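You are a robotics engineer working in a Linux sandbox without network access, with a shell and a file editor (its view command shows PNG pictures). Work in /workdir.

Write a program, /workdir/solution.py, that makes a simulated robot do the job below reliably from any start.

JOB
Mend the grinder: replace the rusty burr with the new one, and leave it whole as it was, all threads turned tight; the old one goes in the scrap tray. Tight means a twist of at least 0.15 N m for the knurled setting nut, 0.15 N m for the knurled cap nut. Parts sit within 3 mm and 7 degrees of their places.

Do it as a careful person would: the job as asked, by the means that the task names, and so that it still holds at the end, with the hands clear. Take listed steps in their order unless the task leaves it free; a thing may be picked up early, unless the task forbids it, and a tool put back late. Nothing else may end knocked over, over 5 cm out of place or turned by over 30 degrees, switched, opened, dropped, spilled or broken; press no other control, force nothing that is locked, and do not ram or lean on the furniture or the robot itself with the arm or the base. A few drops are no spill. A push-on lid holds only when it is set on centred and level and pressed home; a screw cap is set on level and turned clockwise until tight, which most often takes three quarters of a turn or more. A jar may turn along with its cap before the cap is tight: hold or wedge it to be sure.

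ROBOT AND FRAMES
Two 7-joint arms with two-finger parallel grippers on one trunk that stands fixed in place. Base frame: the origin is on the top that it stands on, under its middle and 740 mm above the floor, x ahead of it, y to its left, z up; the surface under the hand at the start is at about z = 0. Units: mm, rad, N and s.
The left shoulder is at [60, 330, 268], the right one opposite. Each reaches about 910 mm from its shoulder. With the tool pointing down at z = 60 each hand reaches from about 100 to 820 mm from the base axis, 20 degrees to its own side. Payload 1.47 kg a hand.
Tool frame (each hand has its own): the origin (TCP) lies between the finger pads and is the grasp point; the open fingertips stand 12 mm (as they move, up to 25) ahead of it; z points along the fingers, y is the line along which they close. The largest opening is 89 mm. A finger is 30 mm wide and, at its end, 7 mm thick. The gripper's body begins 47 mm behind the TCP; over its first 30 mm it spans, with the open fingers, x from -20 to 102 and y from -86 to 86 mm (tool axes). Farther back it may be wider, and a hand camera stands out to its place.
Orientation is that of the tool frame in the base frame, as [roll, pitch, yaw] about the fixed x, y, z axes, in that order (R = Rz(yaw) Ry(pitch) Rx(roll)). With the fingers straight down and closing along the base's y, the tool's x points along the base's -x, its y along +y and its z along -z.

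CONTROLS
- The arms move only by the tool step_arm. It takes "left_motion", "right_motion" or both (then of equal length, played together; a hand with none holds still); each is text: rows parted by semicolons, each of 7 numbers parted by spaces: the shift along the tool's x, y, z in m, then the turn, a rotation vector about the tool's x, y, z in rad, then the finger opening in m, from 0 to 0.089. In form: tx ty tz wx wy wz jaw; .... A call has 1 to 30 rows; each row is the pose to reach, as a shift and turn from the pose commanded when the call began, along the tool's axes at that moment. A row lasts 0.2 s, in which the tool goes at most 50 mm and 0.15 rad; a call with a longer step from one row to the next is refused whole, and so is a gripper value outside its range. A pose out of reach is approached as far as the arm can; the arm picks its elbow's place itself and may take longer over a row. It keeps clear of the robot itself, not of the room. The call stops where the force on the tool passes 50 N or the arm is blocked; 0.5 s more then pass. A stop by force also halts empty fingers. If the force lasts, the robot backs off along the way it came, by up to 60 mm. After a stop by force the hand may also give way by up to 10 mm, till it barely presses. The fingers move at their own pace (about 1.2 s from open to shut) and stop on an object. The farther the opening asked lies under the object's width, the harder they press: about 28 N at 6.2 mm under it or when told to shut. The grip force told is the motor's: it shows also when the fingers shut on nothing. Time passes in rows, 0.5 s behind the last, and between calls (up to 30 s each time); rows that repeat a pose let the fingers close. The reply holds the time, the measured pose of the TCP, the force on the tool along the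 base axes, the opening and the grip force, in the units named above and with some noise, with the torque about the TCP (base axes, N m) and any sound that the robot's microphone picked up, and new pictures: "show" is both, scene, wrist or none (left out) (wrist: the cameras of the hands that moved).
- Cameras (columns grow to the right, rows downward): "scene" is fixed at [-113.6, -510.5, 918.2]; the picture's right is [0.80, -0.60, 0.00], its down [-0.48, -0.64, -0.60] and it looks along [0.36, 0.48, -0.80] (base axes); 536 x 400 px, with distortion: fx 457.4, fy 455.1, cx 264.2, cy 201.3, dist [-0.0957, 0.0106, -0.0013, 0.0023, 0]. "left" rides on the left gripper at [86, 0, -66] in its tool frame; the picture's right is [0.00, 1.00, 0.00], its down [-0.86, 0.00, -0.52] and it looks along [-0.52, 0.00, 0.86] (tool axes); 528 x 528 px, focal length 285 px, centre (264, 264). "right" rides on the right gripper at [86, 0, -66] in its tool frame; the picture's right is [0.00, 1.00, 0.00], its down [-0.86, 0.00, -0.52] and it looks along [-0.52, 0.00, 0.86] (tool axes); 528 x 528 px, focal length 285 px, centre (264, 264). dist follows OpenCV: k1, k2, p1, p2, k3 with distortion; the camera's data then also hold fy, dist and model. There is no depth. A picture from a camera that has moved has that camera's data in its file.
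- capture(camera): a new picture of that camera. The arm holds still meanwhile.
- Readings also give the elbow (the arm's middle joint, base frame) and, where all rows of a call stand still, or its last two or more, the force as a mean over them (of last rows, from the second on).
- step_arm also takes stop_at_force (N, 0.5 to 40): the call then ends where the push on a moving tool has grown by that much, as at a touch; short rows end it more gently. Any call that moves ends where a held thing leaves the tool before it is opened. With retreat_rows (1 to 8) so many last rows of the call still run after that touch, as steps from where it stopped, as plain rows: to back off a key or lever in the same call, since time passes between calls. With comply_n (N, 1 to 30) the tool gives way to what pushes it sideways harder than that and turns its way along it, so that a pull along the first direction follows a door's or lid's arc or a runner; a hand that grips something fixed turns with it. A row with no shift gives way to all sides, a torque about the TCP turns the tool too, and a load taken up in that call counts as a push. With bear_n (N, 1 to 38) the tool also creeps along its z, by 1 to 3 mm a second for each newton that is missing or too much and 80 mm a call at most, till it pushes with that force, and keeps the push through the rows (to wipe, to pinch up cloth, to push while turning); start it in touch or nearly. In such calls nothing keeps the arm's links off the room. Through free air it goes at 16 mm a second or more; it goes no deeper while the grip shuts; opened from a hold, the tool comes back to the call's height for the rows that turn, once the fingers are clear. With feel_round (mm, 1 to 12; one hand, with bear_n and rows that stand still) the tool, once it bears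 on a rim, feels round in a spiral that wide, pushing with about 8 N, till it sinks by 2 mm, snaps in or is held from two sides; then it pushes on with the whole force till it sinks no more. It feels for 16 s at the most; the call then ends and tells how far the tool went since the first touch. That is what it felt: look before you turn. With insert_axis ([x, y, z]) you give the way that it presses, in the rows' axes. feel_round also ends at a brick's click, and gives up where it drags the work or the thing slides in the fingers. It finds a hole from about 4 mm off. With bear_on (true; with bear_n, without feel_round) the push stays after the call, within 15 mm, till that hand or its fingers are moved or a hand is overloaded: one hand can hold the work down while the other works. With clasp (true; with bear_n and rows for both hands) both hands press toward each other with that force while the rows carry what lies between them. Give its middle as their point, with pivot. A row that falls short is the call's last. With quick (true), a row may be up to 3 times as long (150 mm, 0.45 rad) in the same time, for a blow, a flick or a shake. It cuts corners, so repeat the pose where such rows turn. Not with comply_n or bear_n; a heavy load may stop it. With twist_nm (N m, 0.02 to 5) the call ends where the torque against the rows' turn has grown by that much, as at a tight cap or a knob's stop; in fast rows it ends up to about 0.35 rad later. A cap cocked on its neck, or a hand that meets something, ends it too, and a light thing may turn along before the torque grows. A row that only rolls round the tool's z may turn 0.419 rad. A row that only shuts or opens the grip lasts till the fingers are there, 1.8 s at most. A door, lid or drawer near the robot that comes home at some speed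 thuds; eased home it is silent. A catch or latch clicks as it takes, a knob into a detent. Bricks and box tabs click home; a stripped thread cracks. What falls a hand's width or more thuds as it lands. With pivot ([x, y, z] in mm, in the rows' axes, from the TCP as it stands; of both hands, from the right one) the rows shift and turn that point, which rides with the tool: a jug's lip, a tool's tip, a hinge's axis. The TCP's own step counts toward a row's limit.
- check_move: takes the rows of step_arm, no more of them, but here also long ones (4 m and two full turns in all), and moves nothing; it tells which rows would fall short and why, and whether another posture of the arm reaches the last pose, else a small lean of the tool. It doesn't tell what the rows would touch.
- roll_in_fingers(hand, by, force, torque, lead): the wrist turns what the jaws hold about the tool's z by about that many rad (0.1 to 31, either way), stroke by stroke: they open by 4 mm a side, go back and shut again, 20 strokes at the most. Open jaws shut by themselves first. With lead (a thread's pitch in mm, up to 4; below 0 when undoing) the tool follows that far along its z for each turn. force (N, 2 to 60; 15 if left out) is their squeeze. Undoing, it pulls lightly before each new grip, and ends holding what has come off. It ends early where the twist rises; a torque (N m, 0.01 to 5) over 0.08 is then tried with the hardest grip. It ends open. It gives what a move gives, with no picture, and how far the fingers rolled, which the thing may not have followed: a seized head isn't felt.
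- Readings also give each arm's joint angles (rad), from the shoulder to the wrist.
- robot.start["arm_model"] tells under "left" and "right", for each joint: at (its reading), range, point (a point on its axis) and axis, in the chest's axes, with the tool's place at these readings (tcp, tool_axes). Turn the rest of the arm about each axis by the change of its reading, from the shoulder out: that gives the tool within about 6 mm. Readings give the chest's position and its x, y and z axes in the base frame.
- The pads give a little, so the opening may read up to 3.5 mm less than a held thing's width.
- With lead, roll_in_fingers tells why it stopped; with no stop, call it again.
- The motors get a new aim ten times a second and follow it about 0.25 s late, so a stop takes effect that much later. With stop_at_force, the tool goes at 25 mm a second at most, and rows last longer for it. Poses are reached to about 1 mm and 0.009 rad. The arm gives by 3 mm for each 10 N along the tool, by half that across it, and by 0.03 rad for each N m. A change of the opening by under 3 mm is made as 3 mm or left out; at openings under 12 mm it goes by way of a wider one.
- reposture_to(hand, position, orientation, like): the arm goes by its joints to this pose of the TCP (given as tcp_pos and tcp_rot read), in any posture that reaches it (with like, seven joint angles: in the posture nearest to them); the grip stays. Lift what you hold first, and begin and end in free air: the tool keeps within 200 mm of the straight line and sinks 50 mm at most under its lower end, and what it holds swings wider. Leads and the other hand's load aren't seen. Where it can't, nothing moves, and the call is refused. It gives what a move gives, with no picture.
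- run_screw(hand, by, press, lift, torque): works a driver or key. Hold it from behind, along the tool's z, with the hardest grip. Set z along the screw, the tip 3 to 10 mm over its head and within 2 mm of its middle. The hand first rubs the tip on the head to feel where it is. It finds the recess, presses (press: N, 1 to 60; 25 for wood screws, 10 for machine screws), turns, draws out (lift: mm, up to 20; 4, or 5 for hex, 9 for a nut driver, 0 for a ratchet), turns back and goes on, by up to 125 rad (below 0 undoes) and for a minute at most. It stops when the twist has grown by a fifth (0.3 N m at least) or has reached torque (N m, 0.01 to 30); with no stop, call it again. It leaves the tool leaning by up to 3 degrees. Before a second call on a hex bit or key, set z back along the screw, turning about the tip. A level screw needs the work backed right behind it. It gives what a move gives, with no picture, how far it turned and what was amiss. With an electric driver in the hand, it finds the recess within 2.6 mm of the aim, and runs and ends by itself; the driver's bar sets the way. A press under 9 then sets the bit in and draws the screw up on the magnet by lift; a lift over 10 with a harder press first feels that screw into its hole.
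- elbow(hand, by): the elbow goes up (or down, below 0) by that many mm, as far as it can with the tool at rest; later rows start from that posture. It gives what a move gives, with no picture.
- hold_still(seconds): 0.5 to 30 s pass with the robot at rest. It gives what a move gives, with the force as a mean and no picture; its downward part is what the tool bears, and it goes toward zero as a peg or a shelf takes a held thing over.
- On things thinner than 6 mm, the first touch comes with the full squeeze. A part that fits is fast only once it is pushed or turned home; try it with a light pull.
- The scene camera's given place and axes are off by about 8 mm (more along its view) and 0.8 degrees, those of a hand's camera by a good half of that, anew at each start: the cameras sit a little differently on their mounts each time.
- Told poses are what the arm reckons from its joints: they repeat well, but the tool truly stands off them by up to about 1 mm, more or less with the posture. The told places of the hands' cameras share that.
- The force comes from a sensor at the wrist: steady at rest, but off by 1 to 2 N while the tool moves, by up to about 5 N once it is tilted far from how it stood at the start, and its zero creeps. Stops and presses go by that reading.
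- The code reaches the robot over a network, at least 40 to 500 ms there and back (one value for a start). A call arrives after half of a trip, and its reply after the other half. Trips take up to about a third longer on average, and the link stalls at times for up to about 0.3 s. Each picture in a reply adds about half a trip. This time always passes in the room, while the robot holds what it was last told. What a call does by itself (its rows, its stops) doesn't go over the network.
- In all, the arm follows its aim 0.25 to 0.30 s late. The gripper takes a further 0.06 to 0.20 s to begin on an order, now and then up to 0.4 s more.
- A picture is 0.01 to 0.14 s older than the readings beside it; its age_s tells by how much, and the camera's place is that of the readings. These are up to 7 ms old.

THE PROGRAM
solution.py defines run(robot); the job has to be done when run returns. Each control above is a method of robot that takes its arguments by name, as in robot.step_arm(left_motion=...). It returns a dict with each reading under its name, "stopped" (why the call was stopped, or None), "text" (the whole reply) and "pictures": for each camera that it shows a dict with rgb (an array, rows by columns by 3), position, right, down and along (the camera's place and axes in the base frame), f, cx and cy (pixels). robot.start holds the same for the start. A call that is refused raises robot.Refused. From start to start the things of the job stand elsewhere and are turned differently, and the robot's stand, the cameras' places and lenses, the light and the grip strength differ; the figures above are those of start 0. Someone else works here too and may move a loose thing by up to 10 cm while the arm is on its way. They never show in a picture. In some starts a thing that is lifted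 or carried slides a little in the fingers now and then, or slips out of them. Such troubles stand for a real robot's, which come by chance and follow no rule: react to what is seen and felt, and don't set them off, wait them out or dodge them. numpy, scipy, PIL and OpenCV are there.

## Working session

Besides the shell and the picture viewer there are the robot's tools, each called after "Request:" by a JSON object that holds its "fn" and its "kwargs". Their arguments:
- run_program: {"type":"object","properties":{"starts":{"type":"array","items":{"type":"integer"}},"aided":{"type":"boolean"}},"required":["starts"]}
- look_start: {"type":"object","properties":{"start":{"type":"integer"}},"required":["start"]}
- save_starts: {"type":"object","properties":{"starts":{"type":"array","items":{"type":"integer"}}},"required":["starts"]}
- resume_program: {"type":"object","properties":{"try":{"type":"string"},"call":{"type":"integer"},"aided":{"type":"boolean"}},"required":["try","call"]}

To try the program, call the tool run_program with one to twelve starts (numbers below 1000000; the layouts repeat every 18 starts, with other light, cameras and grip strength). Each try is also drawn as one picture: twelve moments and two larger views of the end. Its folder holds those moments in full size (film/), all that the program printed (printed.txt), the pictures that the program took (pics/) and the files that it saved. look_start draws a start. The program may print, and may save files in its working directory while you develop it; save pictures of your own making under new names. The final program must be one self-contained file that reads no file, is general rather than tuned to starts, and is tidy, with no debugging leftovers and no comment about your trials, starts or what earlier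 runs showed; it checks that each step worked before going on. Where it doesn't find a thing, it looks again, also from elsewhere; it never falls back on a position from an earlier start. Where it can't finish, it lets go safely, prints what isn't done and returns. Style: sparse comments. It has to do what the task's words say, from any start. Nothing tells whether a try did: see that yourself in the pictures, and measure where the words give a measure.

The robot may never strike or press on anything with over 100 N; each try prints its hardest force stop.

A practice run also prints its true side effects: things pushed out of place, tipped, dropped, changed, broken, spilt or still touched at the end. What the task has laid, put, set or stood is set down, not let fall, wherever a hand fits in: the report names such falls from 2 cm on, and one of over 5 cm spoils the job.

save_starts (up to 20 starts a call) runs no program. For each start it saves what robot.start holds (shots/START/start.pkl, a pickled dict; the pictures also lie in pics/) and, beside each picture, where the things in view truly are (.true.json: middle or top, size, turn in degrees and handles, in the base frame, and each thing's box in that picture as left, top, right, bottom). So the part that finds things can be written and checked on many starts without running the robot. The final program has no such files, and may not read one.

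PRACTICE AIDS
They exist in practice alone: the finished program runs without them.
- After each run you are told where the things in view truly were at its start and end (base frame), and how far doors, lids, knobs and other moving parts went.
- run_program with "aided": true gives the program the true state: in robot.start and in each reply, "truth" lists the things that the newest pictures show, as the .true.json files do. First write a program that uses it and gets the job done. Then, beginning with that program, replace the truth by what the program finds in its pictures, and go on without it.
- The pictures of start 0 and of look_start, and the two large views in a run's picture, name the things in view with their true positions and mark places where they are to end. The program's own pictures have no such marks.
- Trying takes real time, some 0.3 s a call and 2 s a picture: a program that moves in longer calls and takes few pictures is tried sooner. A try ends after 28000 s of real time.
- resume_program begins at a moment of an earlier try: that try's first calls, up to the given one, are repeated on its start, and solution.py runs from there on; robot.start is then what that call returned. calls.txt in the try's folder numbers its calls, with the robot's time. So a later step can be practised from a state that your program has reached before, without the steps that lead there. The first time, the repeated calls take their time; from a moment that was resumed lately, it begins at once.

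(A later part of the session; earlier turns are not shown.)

```bash
cd /workdir; ls; ls src dev runs | head -100; wc -l src/*; cat dev/build.sh
```

```text
__pycache__
dev
pics
runs
shots
solution.py
src
start0
v
dev:
build.sh
d2.py
data.py
dims.json
geo.py
lg.sh
lib0.py
lib1.py
lib2.py
m0.pkl
mont.py
shapes.py
src_011
t1.py
t2.py
t3.py
t4.py
t5.py
x1.py
x2.py

runs:
002_start0
003_start0
004_start0
005_start0
006_start0
007_start0
008_start11
008_start13
008_start16
008_start17
008_start5
008_start8
009_start0
009_start13
009_start17
009_start5
010_start0
010_start17
011_start0
011_start11
011_start13
011_start17
011_start5
011_start8
012_start0
012_start10
012_start11
012_start14
012_start17
012_start8
013_start14
014_start14

src:
a_geo.py
b_parts.py
c_view.py
d_find.py
e_hand.py
f_job.py
z_debug.py
  199 src/a_geo.py
   81 src/b_parts.py
  132 src/c_view.py
  141 src/d_find.py
  208 src/e_hand.py
  654 src/f_job.py
   70 src/z_debug.py
 1485 total
#!/bin/bash
cd /workdir
python3 - "$@" <<'P'
import glob,sys
fs=sorted(glob.glob('src/[a-y]_*.py'))+([] if 'final' in sys.argv else ['src/z_debug.py'])+[a for a in sys.argv[1:] if a.endswith('.py')]
open('solution.py','w').write('\n\n\n'.join(open(f).read().strip('\n') for f in fs)+'\n')
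P
python3 -m py_compile solution.py && wc -l solution.py
```

```bash
cd /workdir; cat src/a_geo.py src/b_parts.py src/c_view.py
```

```text
import math
from collections import namedtuple
from dataclasses import dataclass, replace

import cv2
import numpy as np
from scipy.optimize import least_squares
from scipy.spatial.transform import Rotation

PI = math.pi
UP = np.array([0.0, 0.0, 1.0])


def wrap(angle, period=2 * PI):
    return (angle + period / 2) % period - period / 2


def turn(vector):
    return Rotation.from_rotvec(vector).as_matrix()


def rot_z(angle):
    return turn([0, 0, angle])


def rot_y(angle):
    return turn([0, angle, 0])


def at(xy, z):
    return np.array([xy[0], xy[1], z], float)


def flat_distance(a, b):
    return math.hypot(a[0] - b[0], a[1] - b[1])


class Pose(namedtuple("Pose", "p R")):
    """A frame: its origin p (mm) and its axes R."""

    def __matmul__(self, other):
        return Pose(self.p + self.R @ other.p, self.R @ other.R)

    def inverse(self):
        return Pose(-self.R.T @ self.p, self.R.T)

    def place(self, points):
        return np.asarray(points, float) @ self.R.T + self.p

    def local(self, points):
        return (np.asarray(points, float) - self.p) @ self.R

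    def nudged(self, by):
        return Pose(self.p + by[:3], turn(by[3:]) @ self.R)

    @property
    def yaw(self):
        return math.atan2(self.R[1, 0], self.R[0, 0])

    @property
    def tilt(self):
        return math.acos(np.clip(self.R[2, 2], -1, 1))


def upright(p, yaw=0.0):
    return Pose(np.array(p, float), rot_z(yaw))


def facing(heading, lean=0.0):
    """Tool axes with the fingers down and the camera toward the heading; a lean lowers the camera's side."""
    return rot_z(heading) @ rot_y(lean) @ np.diag([1.0, -1.0, -1.0])


ORIGIN = upright([0, 0, 0])


# ---------------------------------------------------------------- shapes

class Lathe:
    """A solid of revolution: a closed (radius, height) outline, outside going up."""

    def __init__(self, outline):
        self.outline = np.array(outline, float)
        mask = np.zeros((int(self.outline[:, 1].max() * 4) + 8, int(self.outline[:, 0].max() * 4) + 8), np.uint8)
        cv2.fillPoly(mask, [np.round(self.outline * 4 + [0, 3]).astype(np.int32)], 1)
        self.mask = cv2.erode(mask, np.ones((5, 5), np.uint8)) > 0

    def contains(self, q):
        row = np.clip(q[..., 2] * 4 + 3.5, 0, self.mask.shape[0] - 1).astype(int)
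        col = np.minimum(np.hypot(q[..., 0], q[..., 1]) * 4 + 0.5, self.mask.shape[1] - 1).astype(int)
        return self.mask[row, col]

    def cloud(self, spacing):
        for a, b in zip(self.outline, np.roll(self.outline, -1, 0)):
            for r, z in np.linspace(a, b, int(np.linalg.norm(b - a) / spacing) + 1, endpoint=False):
                t = np.linspace(0, 2 * PI, int(2 * PI * r / spacing) + 1, endpoint=False)
                yield np.c_[r * np.cos(t), r * np.sin(t), z + 0 * t]

    def edges(self, eye, spacing):
        reach, bearing = math.hypot(eye[0], eye[1]) + 1e-6, math.atan2(eye[1], eye[0])
        sides = np.roll(self.outline, -1, 0) - self.outline
        normals = sides[:, ::-1] * [1, -1] / np.linalg.norm(sides, axis=1)[:, None]
        for i, (r, z) in enumerate(self.outline):
            if r > 0:
                a = np.linspace(0, 2 * PI, max(16, int(2 * PI * r / spacing)), endpoint=False)
                before, after = (n[0] * (reach * np.cos(a - bearing) - r) + n[1] * (eye[2] - z) > 0
                                 for n in (normals[i - 1], normals[i]))
                a = a[(before | after) if normals[i - 1] @ normals[i] < 0.6 else (before != after)]
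                yield np.c_[r * np.cos(a), r * np.sin(a), z + 0 * a], np.c_[-np.sin(a), np.cos(a), 0 * a]
            if normals[i, 0] > 0.05:
                c = (r - normals[i, 1] * (eye[2] - z) / normals[i, 0]) / reach
                n = max(1, round(np.linalg.norm(sides[i]) / spacing))
                line = self.outline[i] + np.outer((np.arange(n) + 0.5) / n, sides[i])
                for a in (bearing + math.acos(c), bearing - math.acos(c)) if abs(c) < 1 else ():
                    spoke = np.array([[math.cos(a), math.sin(a), 0], UP])
                    yield line @ spoke, np.tile(sides[i] @ spoke / np.linalg.norm(sides[i]), (n, 1))


class Block:
    def __init__(self, low, high):
        self.low, self.high = np.array(low, float), np.array(high, float)

    def contains(self, points):
        return np.all((points > self.low + 0.5) & (points < self.high - 0.5), axis=-1)

    def cloud(self, spacing):
        axes = [np.linspace(a, b, int((b - a) / spacing) + 2) for a, b in zip(self.low, self.high)]
        grid = np.stack(np.meshgrid(*axes), -1).reshape(-1, 3)
        yield grid[((grid == self.low) | (grid == self.high)).any(axis=1)]

    def corners(self):
        return np.array([[x, y, z] for x in (self.low[0], self.high[0])
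                         for y in (self.low[1], self.high[1]) for z in (self.low[2], self.high[2])])

    def edges(self, eye, spacing):
        for k in range(3):
            n = int((self.high[k] - self.low[k]) / spacing / 1.5)
            line = np.outer((np.arange(n) + 0.5) / max(n, 1), np.eye(3)[k] * (self.high - self.low))
            for corner in self.corners():
                fronts = np.where(corner == self.low, eye < corner, eye > corner)
                if corner[k] == self.low[k] and np.delete(fronts, k).any():
                    yield corner + line, np.tile(np.eye(3)[k], (n, 1))


class Placed:
    def __init__(self, solid, pose):
        self.solid, self.pose = solid, pose

    def contains(self, points):
        return self.solid.contains(self.pose.local(points))

    def cloud(self, spacing):
        return map(self.pose.place, self.solid.cloud(spacing))

    def edges(self, eye, spacing):
        for points, tangents in self.solid.edges(self.pose.local(eye), spacing):
            yield self.pose.place(points), tangents @ self.pose.R.T


def cloud(solids, spacing=4.0):
    """Points on the surfaces of the solids."""
    return np.vstack([points for solid in solids for points in solid.cloud(spacing)])


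def visible_edges(solids, eye, spacing=2.0, hidden_by=()):
    """Points and tangents of the edges and outlines that an eye sees, in the solids' frame."""
    found = [e for solid in solids for e in solid.edges(eye, spacing)]
    points, tangents = (np.vstack(x) for x in zip(*found))
    rays = eye - points
    rays /= np.linalg.norm(rays, axis=1)[:, None]
    steps = np.r_[0, np.arange(1, 16, 1.0), np.arange(16, 130, 2.0)]
    probes = points[:, None] + rays[:, None] * steps[:, None]
    clear = ~np.any([s.contains(probes).any(axis=1) for s in (*solids, *hidden_by)], axis=0)
    return points[clear], tangents[clear]


def square(half, z0, z1):
    return Block([-half, -half, z0], [half, half, z1])


def tube(inner, outer, z0, z1):
    return Lathe([(inner, z0), (outer, z0), (outer, z1), (inner, z1)])


def fingertip(opening):
    """How far the fingertips stand ahead of the TCP."""
    return math.sqrt(55 ** 2 - (opening / 2 - 8.9) ** 2) - 29.5


def finger_blocks(opening):
    """The fingers and their links in the tool frame, padded outward."""
    tip, gap = fingertip(opening), opening / 2
    blocks = []
    for inner, outer, half, z0, z1 in ((gap - 0.3, gap + 8.5, 16, tip - 20, tip + 1),
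                                       (gap - 0.3, gap + 13, 16, tip - 45, tip - 12),
                                       (gap - 0.3, gap + 25, 19, tip - 62, tip - 36),
                                       (min(gap, 12), gap + 48, 19, -50, tip - 52)):
        blocks += [Block([-half, inner, z0], [half, outer, z1]), Block([-half, -outer, z0], [half, -inner, z1])]
    return blocks
# ---------------------------------------------------------------- the grinder and its parts

@dataclass(eq=False)
class Shape:
    core: list                  # solids round the z axis
    extras: tuple = ()
    period: float = 0.0         # the turn after which it looks the same; 0 if it is round
    rests: tuple = ()           # the turns by which it can lie fallen over
    waist: tuple = (0, 0, 0)    # where it is taken then
    girth: float = 45.0         # and with which opening

    @property
    def solids(self):
        return [*self.core, *self.extras]


BOX = Shape([tube(21.7, 28.6, 80, 93.5),
             Lathe([(0, 80), (5.1, 80), (5.1, 155.7), (4.2, 156.5), (4.2, 179.6), (2.9, 181), (0, 181)])],
            (square(59.7, 0, 9), square(55.7, 72, 80)), PI / 2)
BOX_WALLS = [square(51, 0, 80)]
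BOX_TOP, SHAFT_TOP, CLEAR_HEIGHT = 80.0, 181.0, 206.0
TRAY_FLOOR, MAT_TOP = 4.0, 6.0
TRAY = [Block([-65, -55, 0], [65, 55, TRAY_FLOOR])] + [Block(low, high) for s in (-63, 63) for low, high in (
    ([s - 2, -55, 0], [s + 2, 55, 26]), ([-65, s * 53 / 63 - 2, 0], [65, s * 53 / 63 + 2, 26]))]
MAT = [square(55, 0, MAT_TOP)]

SIDE, OVER = (0, PI / 2, 0), (0, PI, 0)
BURR = Shape([Lathe([(5.5, 0), (18.1, 0), (10.9, 20), (10.8, 34), (6.5, 34), (5.5, 32.5)])],
             rests=((0, 1.8, 0), OVER), waist=(0, 0, 35.5), girth=52)
SLEEVE = Shape([tube(6.4, 9.5, 0, 16)], rests=(SIDE,), waist=(0, 0, 8), girth=38)
HOPPER = Shape([Lathe([(30, 0), (34, 0), (34, 13.5), (50, 50), (46.6, 50), (30, 13.5)]), tube(6.4, 11.8, 50, 67)],
               (Block([-48.7, -5, 50], [48.7, 5, 54.6]),), PI, ((0, 1.26, 0), (0, 2.75, 0), OVER), (0, 0, 2), 89)
SETTING_NUT = Shape([tube(5.8, 16, 0, 11)], rests=(SIDE,), waist=(0, 0, 5.5), girth=50)
KNOB = Lathe([(0, 4), (5.5, 4), (12.3, 23.5), (10.7, 31.6), (6.6, 35), (0, 35)])
CRANK = Shape([tube(4.8, 11, 0, 12)], (Block([10, -6, 0.5], [77, 6, 4.2]), Placed(KNOB, upright([72, 0, 0]))),
              2 * PI, ((1.5, 0, 0), (-1.5, 0, 0)), (72, 0, 25))
CAP_NUT = Shape([Lathe([(4.8, 0), (13.1, 0), (13.1, 13), (11.5, 16), (8, 18.7), (3.5, 19.7), (0, 20), (0, 13), (4.8, 13)])],
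                rests=(SIDE, OVER), waist=(0, 0, 7))


@dataclass(eq=False)
class Part:
    name: str
    shape: Shape
    seat: float             # height of its foot in the whole grinder
    radius: float
    width: float            # between the fingers
    tip: float              # height of the fingertips over its foot
    lean: float = 0.0       # of the tool, so that the shaft passes the palm
    pitch: float = 0.0
    yaw: float = 0.0        # as it stands on the grinder
    home_yaw: float = None  # as it stood there at first
    pose: Pose = None       # where it was last seen loose
    lost: bool = False

    def __post_init__(self):
        self.solids = self.shape.solids
        self.points = cloud(self.solids)
        self.thread = 6 * self.pitch

    @property
    def seated(self):
        return upright(self.seat * UP, self.yaw)


def grinder_parts():
    return [Part("rusty burr", BURR, 80, 18, 21.5, 22, lean=0.44),
            Part("spacer sleeve", SLEEVE, 114, 9.5, 19, 2.5),
            Part("hopper", HOPPER, 80, 50, 24, 52),
            Part("setting nut", SETTING_NUT, 147, 16, 32, 1.8, pitch=1.5),
            Part("crank", CRANK, 158, 11, 22, 2.0),
            Part("cap nut", CAP_NUT, 170, 13, 26, 2.0, pitch=1.25)]


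def stack(parts):
    """The round solids of the grinder with these parts on it."""
    return BOX.core + [Placed(solid, part.seated) for part in parts for solid in part.shape.core]


def assembly(parts):
    return BOX.solids + [Placed(solid, part.seated) for part in parts for solid in part.solids]
# ---------------------------------------------------------------- pictures

class View:
    """A hand camera's picture, with the poses of the camera and the tool."""

    def __init__(self, picture, tool, mount, opening):
        self.rgb = np.asarray(picture["rgb"], np.float32)
        self.f, self.centre = picture["f"], np.array([picture["cx"], picture["cy"]]) - 0.5
        self.tool, self.opening = tool, opening
        tone = np.sqrt(self.rgb / max(np.percentile(self.rgb[:300].mean(axis=2), 70), 20.0) + 0.01)
        self.tone = cv2.GaussianBlur(tone, (0, 0), 0.8)
        self.fields = {}
        self.frame = np.zeros(self.rgb.shape[:2], np.uint8)
        self.frame[3:470, 3:-3] = 1
        self.set_mount(mount)

    def set_mount(self, mount):
        self.camera = self.tool @ mount
        self.open = self.frame.copy()
        for block in finger_blocks(self.opening):
            hull = cv2.convexHull(np.round(self.project(self.tool.place(block.corners()))).astype(np.int32))
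            cv2.fillConvexPoly(self.open, hull, 0)

    def project(self, points, camera=None):
        q = (camera or self.camera).local(points)
        return q[..., :2] / np.maximum(q[..., 2:], 1.0) * self.f + self.centre

    def on_level(self, pixels, z):
        pixels = np.asarray(pixels, float)
        rays = np.concatenate([(pixels - self.centre) / self.f, np.ones_like(pixels[..., :1])], -1) @ self.camera.R.T
        return self.camera.p + rays * (z - self.camera.p[2]) / np.minimum(rays[..., 2:], -1e-3)

    def sample(self, image, pixels):
        h, w = image.shape[:2]
        return image[np.clip(pixels[..., 1] + 0.5, 0, h - 1).astype(int), np.clip(pixels[..., 0] + 0.5, 0, w - 1).astype(int)]

    def shows(self, points):
        return self.sample(self.open, self.project(points)) > 0

    def coloured(self, colour):
        """A mask of the red, blue or wood coloured pixels."""
        r, g, b = np.log(cv2.blur(self.rgb, (3, 3)) + 4).transpose(2, 0, 1)
        warm, yellow = r - g, g - b
        if colour == "red":
            return ((warm > 0.75) & (yellow < 0.5 * warm)).astype(np.uint8)
        if colour == "blue":
            return (b - r > 0.5).astype(np.uint8)
        rough = (abs(warm - 0.22) < 0.14) & (abs(yellow - 0.3) < 0.2) & (self.open > 0)
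        warm, yellow, g = (x - np.median(x[rough]) for x in (warm, yellow, g))
        other = (abs(warm - 0.03) > 0.11) | (abs(yellow - 0.06) > 0.2) | (g < -0.9) | (warm + yellow < -0.17)
        return 1 - cv2.morphologyEx(other.astype(np.uint8), cv2.MORPH_CLOSE, np.ones((5, 5), np.uint8))

    def field(self, blur):
        """Edge direction at each pixel as a doubled angle; near unit length on a clear edge."""
        if blur not in self.fields:
            smooth = cv2.GaussianBlur(self.tone, (0, 0), blur)
            gx, gy = (cv2.Sobel(smooth, cv2.CV_32F, *d) / 8 for d in ((1, 0), (0, 1)))
            xx, yy, xy = (gx * gx).sum(2), (gy * gy).sum(2), (gx * gy).sum(2)
            floor = (0.035 / math.hypot(blur, 1.2)) ** 2
            self.fields[blur] = ((xx - yy + 2j * xy) / (xx + yy + floor)).astype(np.complex64)
        return self.fields[blur]

    def edges(self, solids, pose, spacing=2.0, hidden_by=()):
        """The visible edge points in the solids' frame, their pixels and their normals in the picture."""
        points, tangents = visible_edges(solids, pose.local(self.camera.p), spacing, hidden_by)
        pixels = self.project(pose.place(points))
        along = self.project(pose.place(points + 0.2 * tangents)) - pixels
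        normals = along[:, ::-1] * [1, -1] / (np.linalg.norm(along, axis=1)[:, None] + 1e-9)
        return points, pixels, normals

    def agreement(self, pixels, normals, blur=0.5):
        """How well the picture's edges run as the given ones do, from about 0 to 1."""
        wanted = (normals[:, 0] - 1j * normals[:, 1]) ** 2
        seen = self.sample(self.open, pixels)
        total = ((self.sample(self.field(blur), pixels) * wanted).real * seen).sum(-1)
        return total / np.maximum(seen.sum(-1), 0.6 * len(normals) + 1e-9)

    def score(self, solids, pose, hidden_by=()):
        return float(self.agreement(*self.edges(solids, pose, 1.5, hidden_by)[1:]))

    def scan(self, solids, pose, shifts, blur=0.5, spacing=2.5, hidden_by=()):
        """The score of the solids at each of many shifts from a pose."""
        points, _, normals = self.edges(solids, pose, spacing, hidden_by)
        placed = pose.place(points)
        return np.concatenate([self.agreement(self.project(placed + part[:, None]), normals, blur)
                               for part in np.array_split(shifts, 1 + len(shifts) // 1500)])

    def match(self, solids, pose, reach, hidden_by=()):
        """For each edge point, the nearest strong edge across it in the picture."""
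        points, pixels, normals = self.edges(solids, pose, 1.5, hidden_by)
        steps = np.arange(-reach - 1.5, reach + 1.6, 0.5)
        line = (pixels[:, None] + normals[:, None] * steps[:, None]).astype(np.float32)
        if not len(line):
            return points, pixels, normals, np.zeros(0)
        tones = cv2.remap(self.tone, line[..., 0], line[..., 1], cv2.INTER_CUBIC) ** 2
        slope = np.linalg.norm(tones[:, 2:] - tones[:, :-2], axis=2)
        a, b, c = slope[:, :-2], slope[:, 1:-1], slope[:, 2:]
        steps = steps[2:-2]
        merit = np.where((b >= a) & (b > c), np.sqrt(b) * np.exp(-0.5 * (steps / reach) ** 2), 0)
        rows, best = np.arange(len(b)), merit.argmax(axis=1)
        a, b, c = a[rows, best], b[rows, best], c[rows, best]
        offset = steps[best] + 0.25 * (a - c) / np.minimum(a - 2 * b + c, -1e-9)
        good = (merit[rows, best] > 0) & self.sample(self.open, line).all(axis=1)
        pixels = pixels + normals * np.clip(offset, -reach, reach)[:, None]
        return points[good], pixels[good], normals[good], (b / np.hypot(b, 0.04))[good] ** 2


def misfit(view, matches, pose, camera=None, tolerance=0.6):
    points, pixels, normals, weights = matches
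    r = ((view.project(pose.place(points), camera) - pixels) * normals).sum(axis=1)
    return weights * np.sign(r) * np.sqrt(np.log1p((r / tolerance) ** 2)) * tolerance / 0.6


def refine(views, solids, pose, freedom, frame=ORIGIN, hidden_by=()):
    """Fit a pose to the pictures; freedom tells how far it may shift and turn along the frame's axes."""
    start, freedom, x = frame.inverse() @ pose, np.array(freedom, float), np.zeros(6)
    for reach in (3.0, 2.0, 1.5):
        matches = [v.match(solids, pose, reach, hidden_by) for v in views]

        def residuals(x):
            trial = frame @ start.nudged(x * freedom)
            return np.concatenate([x] + [misfit(v, m, trial) for v, m in zip(views, matches)])

        x = least_squares(residuals, x, method="lm", max_nfev=80).x
        pose = frame @ start.nudged(x * freedom)
    return pose


def disc_of_shifts(radius, step):
    g = np.arange(-int(radius / step), int(radius / step) + 1) * float(step)
    shifts = np.array([[x, y, 0] for x in g for y in g])
    return shifts[np.linalg.norm(shifts, axis=1) <= radius]
```

```bash
cd /workdir; cat src/d_find.py src/e_hand.py
```

```text
def search(view, shape, around, radius, hidden_by=(), keep=4):
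    """The best fit of an upright shape near a point, as (score, pose)."""
    scale = np.linalg.norm(around - view.camera.p) / view.f
    tile = min(radius, 60 * scale)
    shifts, peaks = disc_of_shifts(tile, 1.5 * scale), []
    for offset in disc_of_shifts(radius + 0.7 * tile, 1.4 * tile) if radius > tile else [np.zeros(3)]:
        if view.sample(view.frame, view.project(around + offset + 20 * UP)):
            scores = view.scan(shape.core, upright(around + offset), shifts, 1.0, hidden_by=hidden_by)
            peaks.append((scores.max(), around + offset + shifts[scores.argmax()]))
    peaks.sort(key=lambda peak: -peak[0])
    fits = [fit_upright(view, shape, p, hidden_by) for value, p in peaks[:keep] if value > 0.6 * peaks[0][0]]
    return max(fits, key=lambda fit: fit[0], default=(0.0, upright(around)))


def fit_upright(view, shape, p, hidden_by=()):
    solids, pose = shape.solids, upright(p)
    if shape.period:
        shifts = disc_of_shifts(3, 1)
        pose = max((upright(p, yaw) for yaw in np.arange(0, shape.period, 0.05)),
                   key=lambda trial: view.scan(shape.extras, trial, shifts, 1.0, 3.0, hidden_by).max())
        pose = upright(p + shifts[view.scan(solids, pose, shifts, 1.0, hidden_by=hidden_by).argmax()], pose.yaw)
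    pose = refine([view], solids, pose, [3, 3, 0.3, 0, 0, 0.05 * bool(shape.period)], hidden_by=hidden_by)
    return view.score(solids, pose, hidden_by), pose


def calibrate(views, solids, pose, mount):
    """Fit the camera's mount and the grinder's pose together, from views round the grinder."""
    shifts = np.vstack([disc_of_shifts(12, 1) + z * UP for z in (-6, -3, 0, 3, 6)])
    poses = []
    for view in views:
        rough = Pose(pose.p + shifts[view.scan(solids, pose, shifts, hidden_by=BOX_WALLS).argmax()], pose.R)
        poses.append(refine([view], solids, rough, [5, 5, 5, 0.01, 0.01, 0.03], hidden_by=BOX_WALLS))
    x, freedom = np.zeros(12), np.array([5, 5, 5, 0.012, 0.012, 0.012, 10, 10, 0.3, 0, 0, 0.1])

    def unpack(x):
        return mount.nudged((x * freedom)[:6]), pose.nudged((x * freedom)[6:])

    def residuals(x, matches, tolerance):
        on_tool, grinder = unpack(x)
        return np.concatenate([x] + [misfit(v, m, grinder, v.tool @ on_tool, tolerance) for v, m in zip(views, matches)])

    for reach, tolerance in ((2.0, 20.0), (2.0, 0.6), (1.5, 0.6)):
        matches = [v.match(solids, p, reach, BOX_WALLS) for v, p in zip(views, poses)]
        x = least_squares(residuals, x, method="lm", args=(matches, tolerance)).x
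        poses = [unpack(x)[1]] * len(views)
        for view in views:
            view.set_mount(unpack(x)[0])
    return unpack(x)


def find_patch(view, colour, z, size):
    """The pose of a plain coloured rectangle of about this size, if the view shows it whole."""
    mask = cv2.morphologyEx(view.coloured(colour) & view.open, cv2.MORPH_OPEN, np.ones((7, 7), np.uint8))
    for outline in cv2.findContours(mask, cv2.RETR_EXTERNAL, cv2.CHAIN_APPROX_NONE)[0]:
        points = view.on_level(outline[:, 0], z)[:, :2].astype(np.float32)
        middle, sides, angle = cv2.minAreaRect(points)
        if np.allclose(sorted(sides), size, atol=20) and cv2.contourArea(points) > 0.7 * sides[0] * sides[1]:
            return upright(at(middle, 0), math.radians(angle + 90 * (sides[1] > sides[0])))
    return None


def outline_of(part):
    """The solids by which a part is known however it is turned about its own axis."""
    return part.solids if part.shape is CRANK else part.shape.core


def middle_of(part, pose):
    """The point on the ground under the middle of a part."""
    points = pose.place(part.points)
    return at((points.min(axis=0) + points.max(axis=0)) / 2, points[:, 2].min())


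def rest_poses(part):
    """The ways in which a part can rest on the origin, in one list for each side that may be down."""
    for rest in ((0, 0, 0), *part.shape.rests):
        pose = Pose(np.zeros(3), turn(rest))
        pose = Pose(-middle_of(part, pose), pose.R)
        is_round = abs(pose.R[2, 2]) > 0.999 and part.shape is not CRANK
        yield [upright(np.zeros(3), yaw) @ pose for yaw in np.arange(0, 2 * PI, 7 if is_round else 3.6 / np.ptp(part.points))]


def guesses(view, part, places, hidden_by=()):
    """The best fits, as (score, pose), of a part that rests in any way on any of these places."""
    solids, found = outline_of(part), []
    tiles = np.unique(view.project(places) // 100, axis=0, return_inverse=True)[1].ravel()
    for tile in np.unique(tiles):
        group = places[tiles == tile]
        middle = group.mean(axis=0)
        blur = max(1.0, round(1.2 * view.f / np.linalg.norm(middle - view.camera.p) * 2) / 2)
        for poses in rest_poses(part):
            scores = np.array([view.scan(solids, upright(middle) @ pose, group - middle, blur, 3.0) for pose in poses])
            k, i = np.unravel_index(scores.argmax(), scores.shape)
            found.append((scores[k, i], upright(group[i]) @ poses[k]))
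    found.sort(key=lambda fit: -fit[0])
    return sorted((settle([view], part, pose, 0.5, hidden_by) for _, pose in found[:6]), key=lambda fit: -fit[0])


def settle(views, part, pose, rise, hidden_by=()):
    """Refine the pose of a part that rests anyhow; gives (score, pose)."""
    solids, middle = outline_of(part), part.points.mean(axis=0)
    centred = [Placed(solid, upright(-middle)) for solid in solids]
    pose = pose @ upright(middle)
    for _ in range(2):
        pose = refine(views, centred, pose, [3, 3, rise, 0.03 * rise, 0.03 * rise, 0.15], hidden_by=hidden_by)
    return np.mean([view.score(centred, pose, hidden_by) for view in views]), pose @ upright(-middle)


class Table:
    """A map of the table top that tells where bare wood has been seen."""

    CELL = 5.0
    CORNER = np.array([-100.0, -800.0])

    def __init__(self):
        x, y = np.meshgrid(np.arange(180), np.arange(320), indexing="ij")
        self.points = np.stack([x, y, 0 * x], -1) * self.CELL + at(self.CORNER, 0)
        self.bare = np.zeros(x.shape, bool)

    def cells(self, points):
        index = np.clip(np.round((points[..., :2] - self.CORNER) / self.CELL), 0, np.array(self.bare.shape) - 1).astype(int)
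        return index[..., 0], index[..., 1]

    def add(self, view):
        self.bare |= view.sample(view.coloured("wood") & view.open, view.project(self.points)) > 0

    def disc(self, middle, radius):
        return np.linalg.norm(self.points[..., :2] - middle[:2], axis=-1) < radius

    def crowding(self, ground, known):
        """A measure of how much points run into, or come near, the known things and whatever is not ground."""
        depth = cv2.distanceTransform((~ground).astype(np.uint8), cv2.DIST_L2, 5) * self.CELL
        heights = np.minimum(np.where(depth > self.CELL, 20 + 3 * depth, 0), 270).astype(np.float32)
        for points in known:
            np.maximum.at(heights, self.cells(points), points[:, 2])
        near, wide = (cv2.dilate(heights, cv2.getStructuringElement(cv2.MORPH_ELLIPSE, (n, n))) for n in (3, 11))

        def measure(points):
            cells, z = self.cells(points), np.maximum(points[:, 2], MAT_TOP)
            into, by = np.clip(near[cells] - z, 0, 15), np.clip(wide[cells] * 1.15 - 1 - z, 0, 15)
            return 10 * into.max() + 10 * math.sqrt(into.sum()) + 2 * math.sqrt(by.sum())
        return measure
# ---------------------------------------------------------------- hands

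class Setback(Exception):
    """A step did not work and may be tried again."""


class OutOfReach(Setback):
    pass


class Missing(Setback):
    pass


WRIST = np.array([0, 0, -247.0])
BODY = cloud([Block([-20, -86, -77], [102, 86, -47]), Block([-45, -50, -280], [45, 50, -90])], 14)


def camera_pose(picture):
    axes = np.c_[picture["right"], picture["down"], picture["along"]]
    return Pose(np.array(picture["position"], float), Rotation.from_matrix(axes).as_matrix())


def turn_between(a, b):
    return Rotation.from_matrix(a.T @ b).as_rotvec()


class Hand:
    STROKE = 2.8            # the wrist rolls this far to either side

    def __init__(self, robot, name):
        self.robot, self.name = robot, name
        self.side = 1 if name == "left" else -1
        self.shoulder = np.add(robot.start["arm_model"][name]["point"][0], robot.start["chest position"])
        self.read(robot.start)
        self.pose, self.jaw = self.measured, 89.0
        self.told_mount = self.mount = self.measured.inverse() @ camera_pose(robot.start["pictures"][name])
        self.calibrated = False
        self.part = self.hold = self.gripped = None
        self.tare = np.zeros(3)

    def read(self, reply):
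        def own(key):
            return np.array(reply[f"{self.name}_{key}"], float)

        self.measured = Pose(own("tcp_pos"), Rotation.from_euler("xyz", own("tcp_rot")).as_matrix())
        self.force = own("mean force" if f"{self.name}_mean force" in reply else "ft_force")
        self.torque, self.opening = own("torque"), float(own("opening"))
        self.roll = self.side * own("joint angles")[6]

    def look(self):
        return View(self.robot.capture(camera=self.name)["pictures"][self.name], self.measured, self.mount, self.opening)

    def bearing(self, p):
        return np.arctan2(p[..., 1] - self.shoulder[1], p[..., 0] - self.shoulder[0])

    def strain(self, wrist):
        """How far places for the wrist lie outside the range in which this arm works well."""
        span = np.linalg.norm(wrist - self.shoulder, axis=-1)
        return np.maximum(0, np.maximum(2 * (300 - span), 5 * (span - 640)))

    def points(self, opening):
        """Points on the hand and on what it holds, in the tool frame."""
        held = [self.hold.place(self.part.points[::3])] if self.part else []
        return np.vstack([BODY, cloud(finger_blocks(opening), 9), *held])

    def motion(self, rows):
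        text = ";".join(" ".join(f"{x:.5f}" for x in (*shift / 1000, *spin, jaw / 1000)) for shift, spin, jaw in rows)
        return {f"{self.name}_motion": text}

    def rows(self, poses):
        return [(self.pose.local(pose.p), turn_between(self.pose.R, pose.R), self.jaw) for pose in poses]

    def send(self, rows, **options):
        """Play rows of (shift, turn, jaw) and keep track of the commanded pose; tells if a touch ended them."""
        try:
            reply = self.robot.step_arm(**self.motion(rows), **options)
        except self.robot.Refused as refusal:
            raise Setback(f"a move was refused: {refusal}")
        self.read(reply)
        start, (shift, spin, self.jaw), stopped = self.pose, rows[-1], reply["stopped"] or ""
        goal = start @ Pose(shift, turn(spin))
        error = self.measured.p - goal.p
        if "on the row's line" in stopped:
            way = (goal.p - start.p) / max(np.linalg.norm(goal.p - start.p), 1e-6)
            self.pose = Pose(goal.p + way * (error @ way), goal.R)
        elif stopped or np.linalg.norm(error) > 5:
            self.pose = self.measured
        elif np.linalg.norm(self.force) < 2.5 and abs(self.torque[2]) < 0.05:
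            self.pose = Pose(goal.p + 0.2 * error, goal.R @ turn(0.2 * turn_between(goal.R, self.measured.R)))
        else:
            self.pose = goal
        if self.part and ("left the tool" in stopped or self.opening < self.gripped - 7):
            part, self.part = self.part, None
            part.pose, part.lost = upright(at(self.held.p, 0)), True
            raise Setback(f"the {part.name} has left the {self.name} hand")
        if "as much as was asked" in stopped or "by the amount asked" in stopped:
            return True
        if stopped or np.linalg.norm(error) > 5:
            raise Setback(f"the {self.name} arm fell short: {stopped or 'out of reach'}")
        return False

    def follow(self, poses, rest=0, **options):
        poses = poses + poses[-1:] * rest
        for first in range(0, len(poses), 20):
            if self.send(self.rows(poses[first:first + 20]), **options):
                return True
        return False

    def line(self, start, goal, swing=0.0, step=45.0):
        """Poses along a straight line, on which the tool swings about the vertical by so much."""
        rest = turn_between(start.R, rot_z(-swing) @ goal.R)
        n = math.ceil(max(np.linalg.norm(goal.p - start.p) / step, (abs(swing) + np.linalg.norm(rest)) / 0.135, 1))
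        return [Pose(start.p + t * (goal.p - start.p), rot_z(t * swing) @ start.R @ turn(t * rest))
                for t in np.arange(1, n + 1) / n]

    def move(self, goal, step=45.0, rest=0, **options):
        return self.follow(self.line(self.pose, goal, step=step), rest, **options)

    def shift(self, by, **options):
        return self.move(Pose(self.pose.p + by, self.pose.R), **options)

    def set_jaw(self, opening):
        self.send([(np.zeros(3), np.zeros(3), opening)] * 3)

    def spin(self, angle, rise=0.0, rate=0.41, about=np.zeros(3), rest=0, **options):
        """Roll the downward tool anticlockwise about a point in its frame."""
        n = max(1, math.ceil(abs(angle) / rate))
        shares = np.minimum(np.arange(1, n + rest + 1) / n, 1)
        return self.send([(about - rot_z(-t * angle) @ about - t * rise * UP, -t * angle * UP, self.jaw) for t in shares],
                         **options)

    def regrip(self, p, roll):
        """Let go, roll the wrist back about this point and grip again."""
        part, self.part = self.part, None
        shift, angle, jaw = self.pose.local(p), roll - self.roll, part.width + 9
        n = math.ceil(abs(angle) / 0.41)
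        rows = [(shift * UP, np.zeros(3), 0.0), (shift * UP, np.zeros(3), jaw), (shift, np.zeros(3), jaw)]
        self.send(rows + [(shift, -angle * UP * k / n, jaw) for k in [*range(1, n + 1), n, n, n]])
        self.tare = self.force
        self.shut_on(part)

    def shut_on(self, part, anyhow=False):
        self.set_jaw(0.0)
        if self.opening < part.width - 4 or (self.opening > part.width + 2 and not anyhow):
            raise Setback(f"the fingers did not close on the {part.name}")
        self.part, self.gripped = part, self.opening

    def let_go(self, room=18.0):
        part, self.part = self.part, None
        part.pose = self.held
        self.set_jaw(min(89.0, self.gripped + room))

    def lowest(self, pose):
        return pose.place(self.points(18.0))[:, 2].min()

    def high(self, pose):
        return Pose(pose.p + max(0, CLEAR_HEIGHT - self.lowest(pose)) * UP, pose.R)

    def swing_to(self, goal):
        """The turn about the vertical that brings the tool to a pose without unwinding the wrist past its end."""
        start, end = self.bearing(self.pose.p), self.bearing(goal.p)
        return wrap(goal.yaw - end) + wrap(end - start) - self.roll - wrap(self.pose.yaw - start - self.roll)

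    def route(self, goal):
        """Poses that lead over all that stands on the table, and round the own shoulder."""
        path = self.line(self.high(self.pose), self.high(goal), self.swing_to(goal), step=10.0)
        nearest = min(220, flat_distance(self.pose.p, self.shoulder), flat_distance(goal.p, self.shoulder))
        corners = [self.high(self.pose)]
        for pose in path[(len(path) - 1) % 4::4]:
            out = at(pose.p - self.shoulder, 0)
            corners.append(Pose(pose.p + out * max(0, nearest / np.linalg.norm(out) - 1), pose.R))
        return corners + [goal]

    def can_reach(self, goal):
        corners = self.route(goal)
        corners = corners[:-2:1 + len(corners) // 20] + corners[-2:]
        return "fall short" not in self.robot.check_move(**self.motion(self.rows(corners)))["text"]

    def travel(self, goal):
        if flat_distance(goal.p, self.pose.p) < 25 and abs(self.swing_to(goal)) < 0.4:
            self.move(goal, rest=1)
            return
        if abs(self.swing_to(goal)) > 1.2 and self.pose.R[2, 2] < -0.9995:
            self.move(self.high(self.pose))
            self.spin(self.swing_to(goal))
        corners = [self.pose] + self.route(goal)
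        self.follow([pose for a, b in zip(corners, corners[1:]) for pose in self.line(a, b)], rest=1)

    def grip_pose(self, part, foot, heading):
        R = facing(heading, part.lean)
        return Pose(foot + part.tip * UP - fingertip(part.width) * R[:, 2], R)

    def pose_for(self, foot, heading, slack=0.0):
        """The tool's pose that stands the held part on a point, upright to within the slack."""
        R = facing(heading, self.part.lean)
        axis = R @ self.hold.R[:, 2]
        normal = np.cross(axis, UP)
        R = turn(normal / (np.linalg.norm(normal) + 1e-9) * max(0, math.acos(np.clip(axis[2], -1, 1)) - slack)) @ R
        return Pose(foot - R @ self.hold.p, R)

    def heading_for(self, yaw):
        """The heading at which the held part has this yaw."""
        return yaw - (self.pose_for(np.zeros(3), 0.0) @ self.hold).yaw

    @property
    def held(self):
        return self.measured @ self.hold
```

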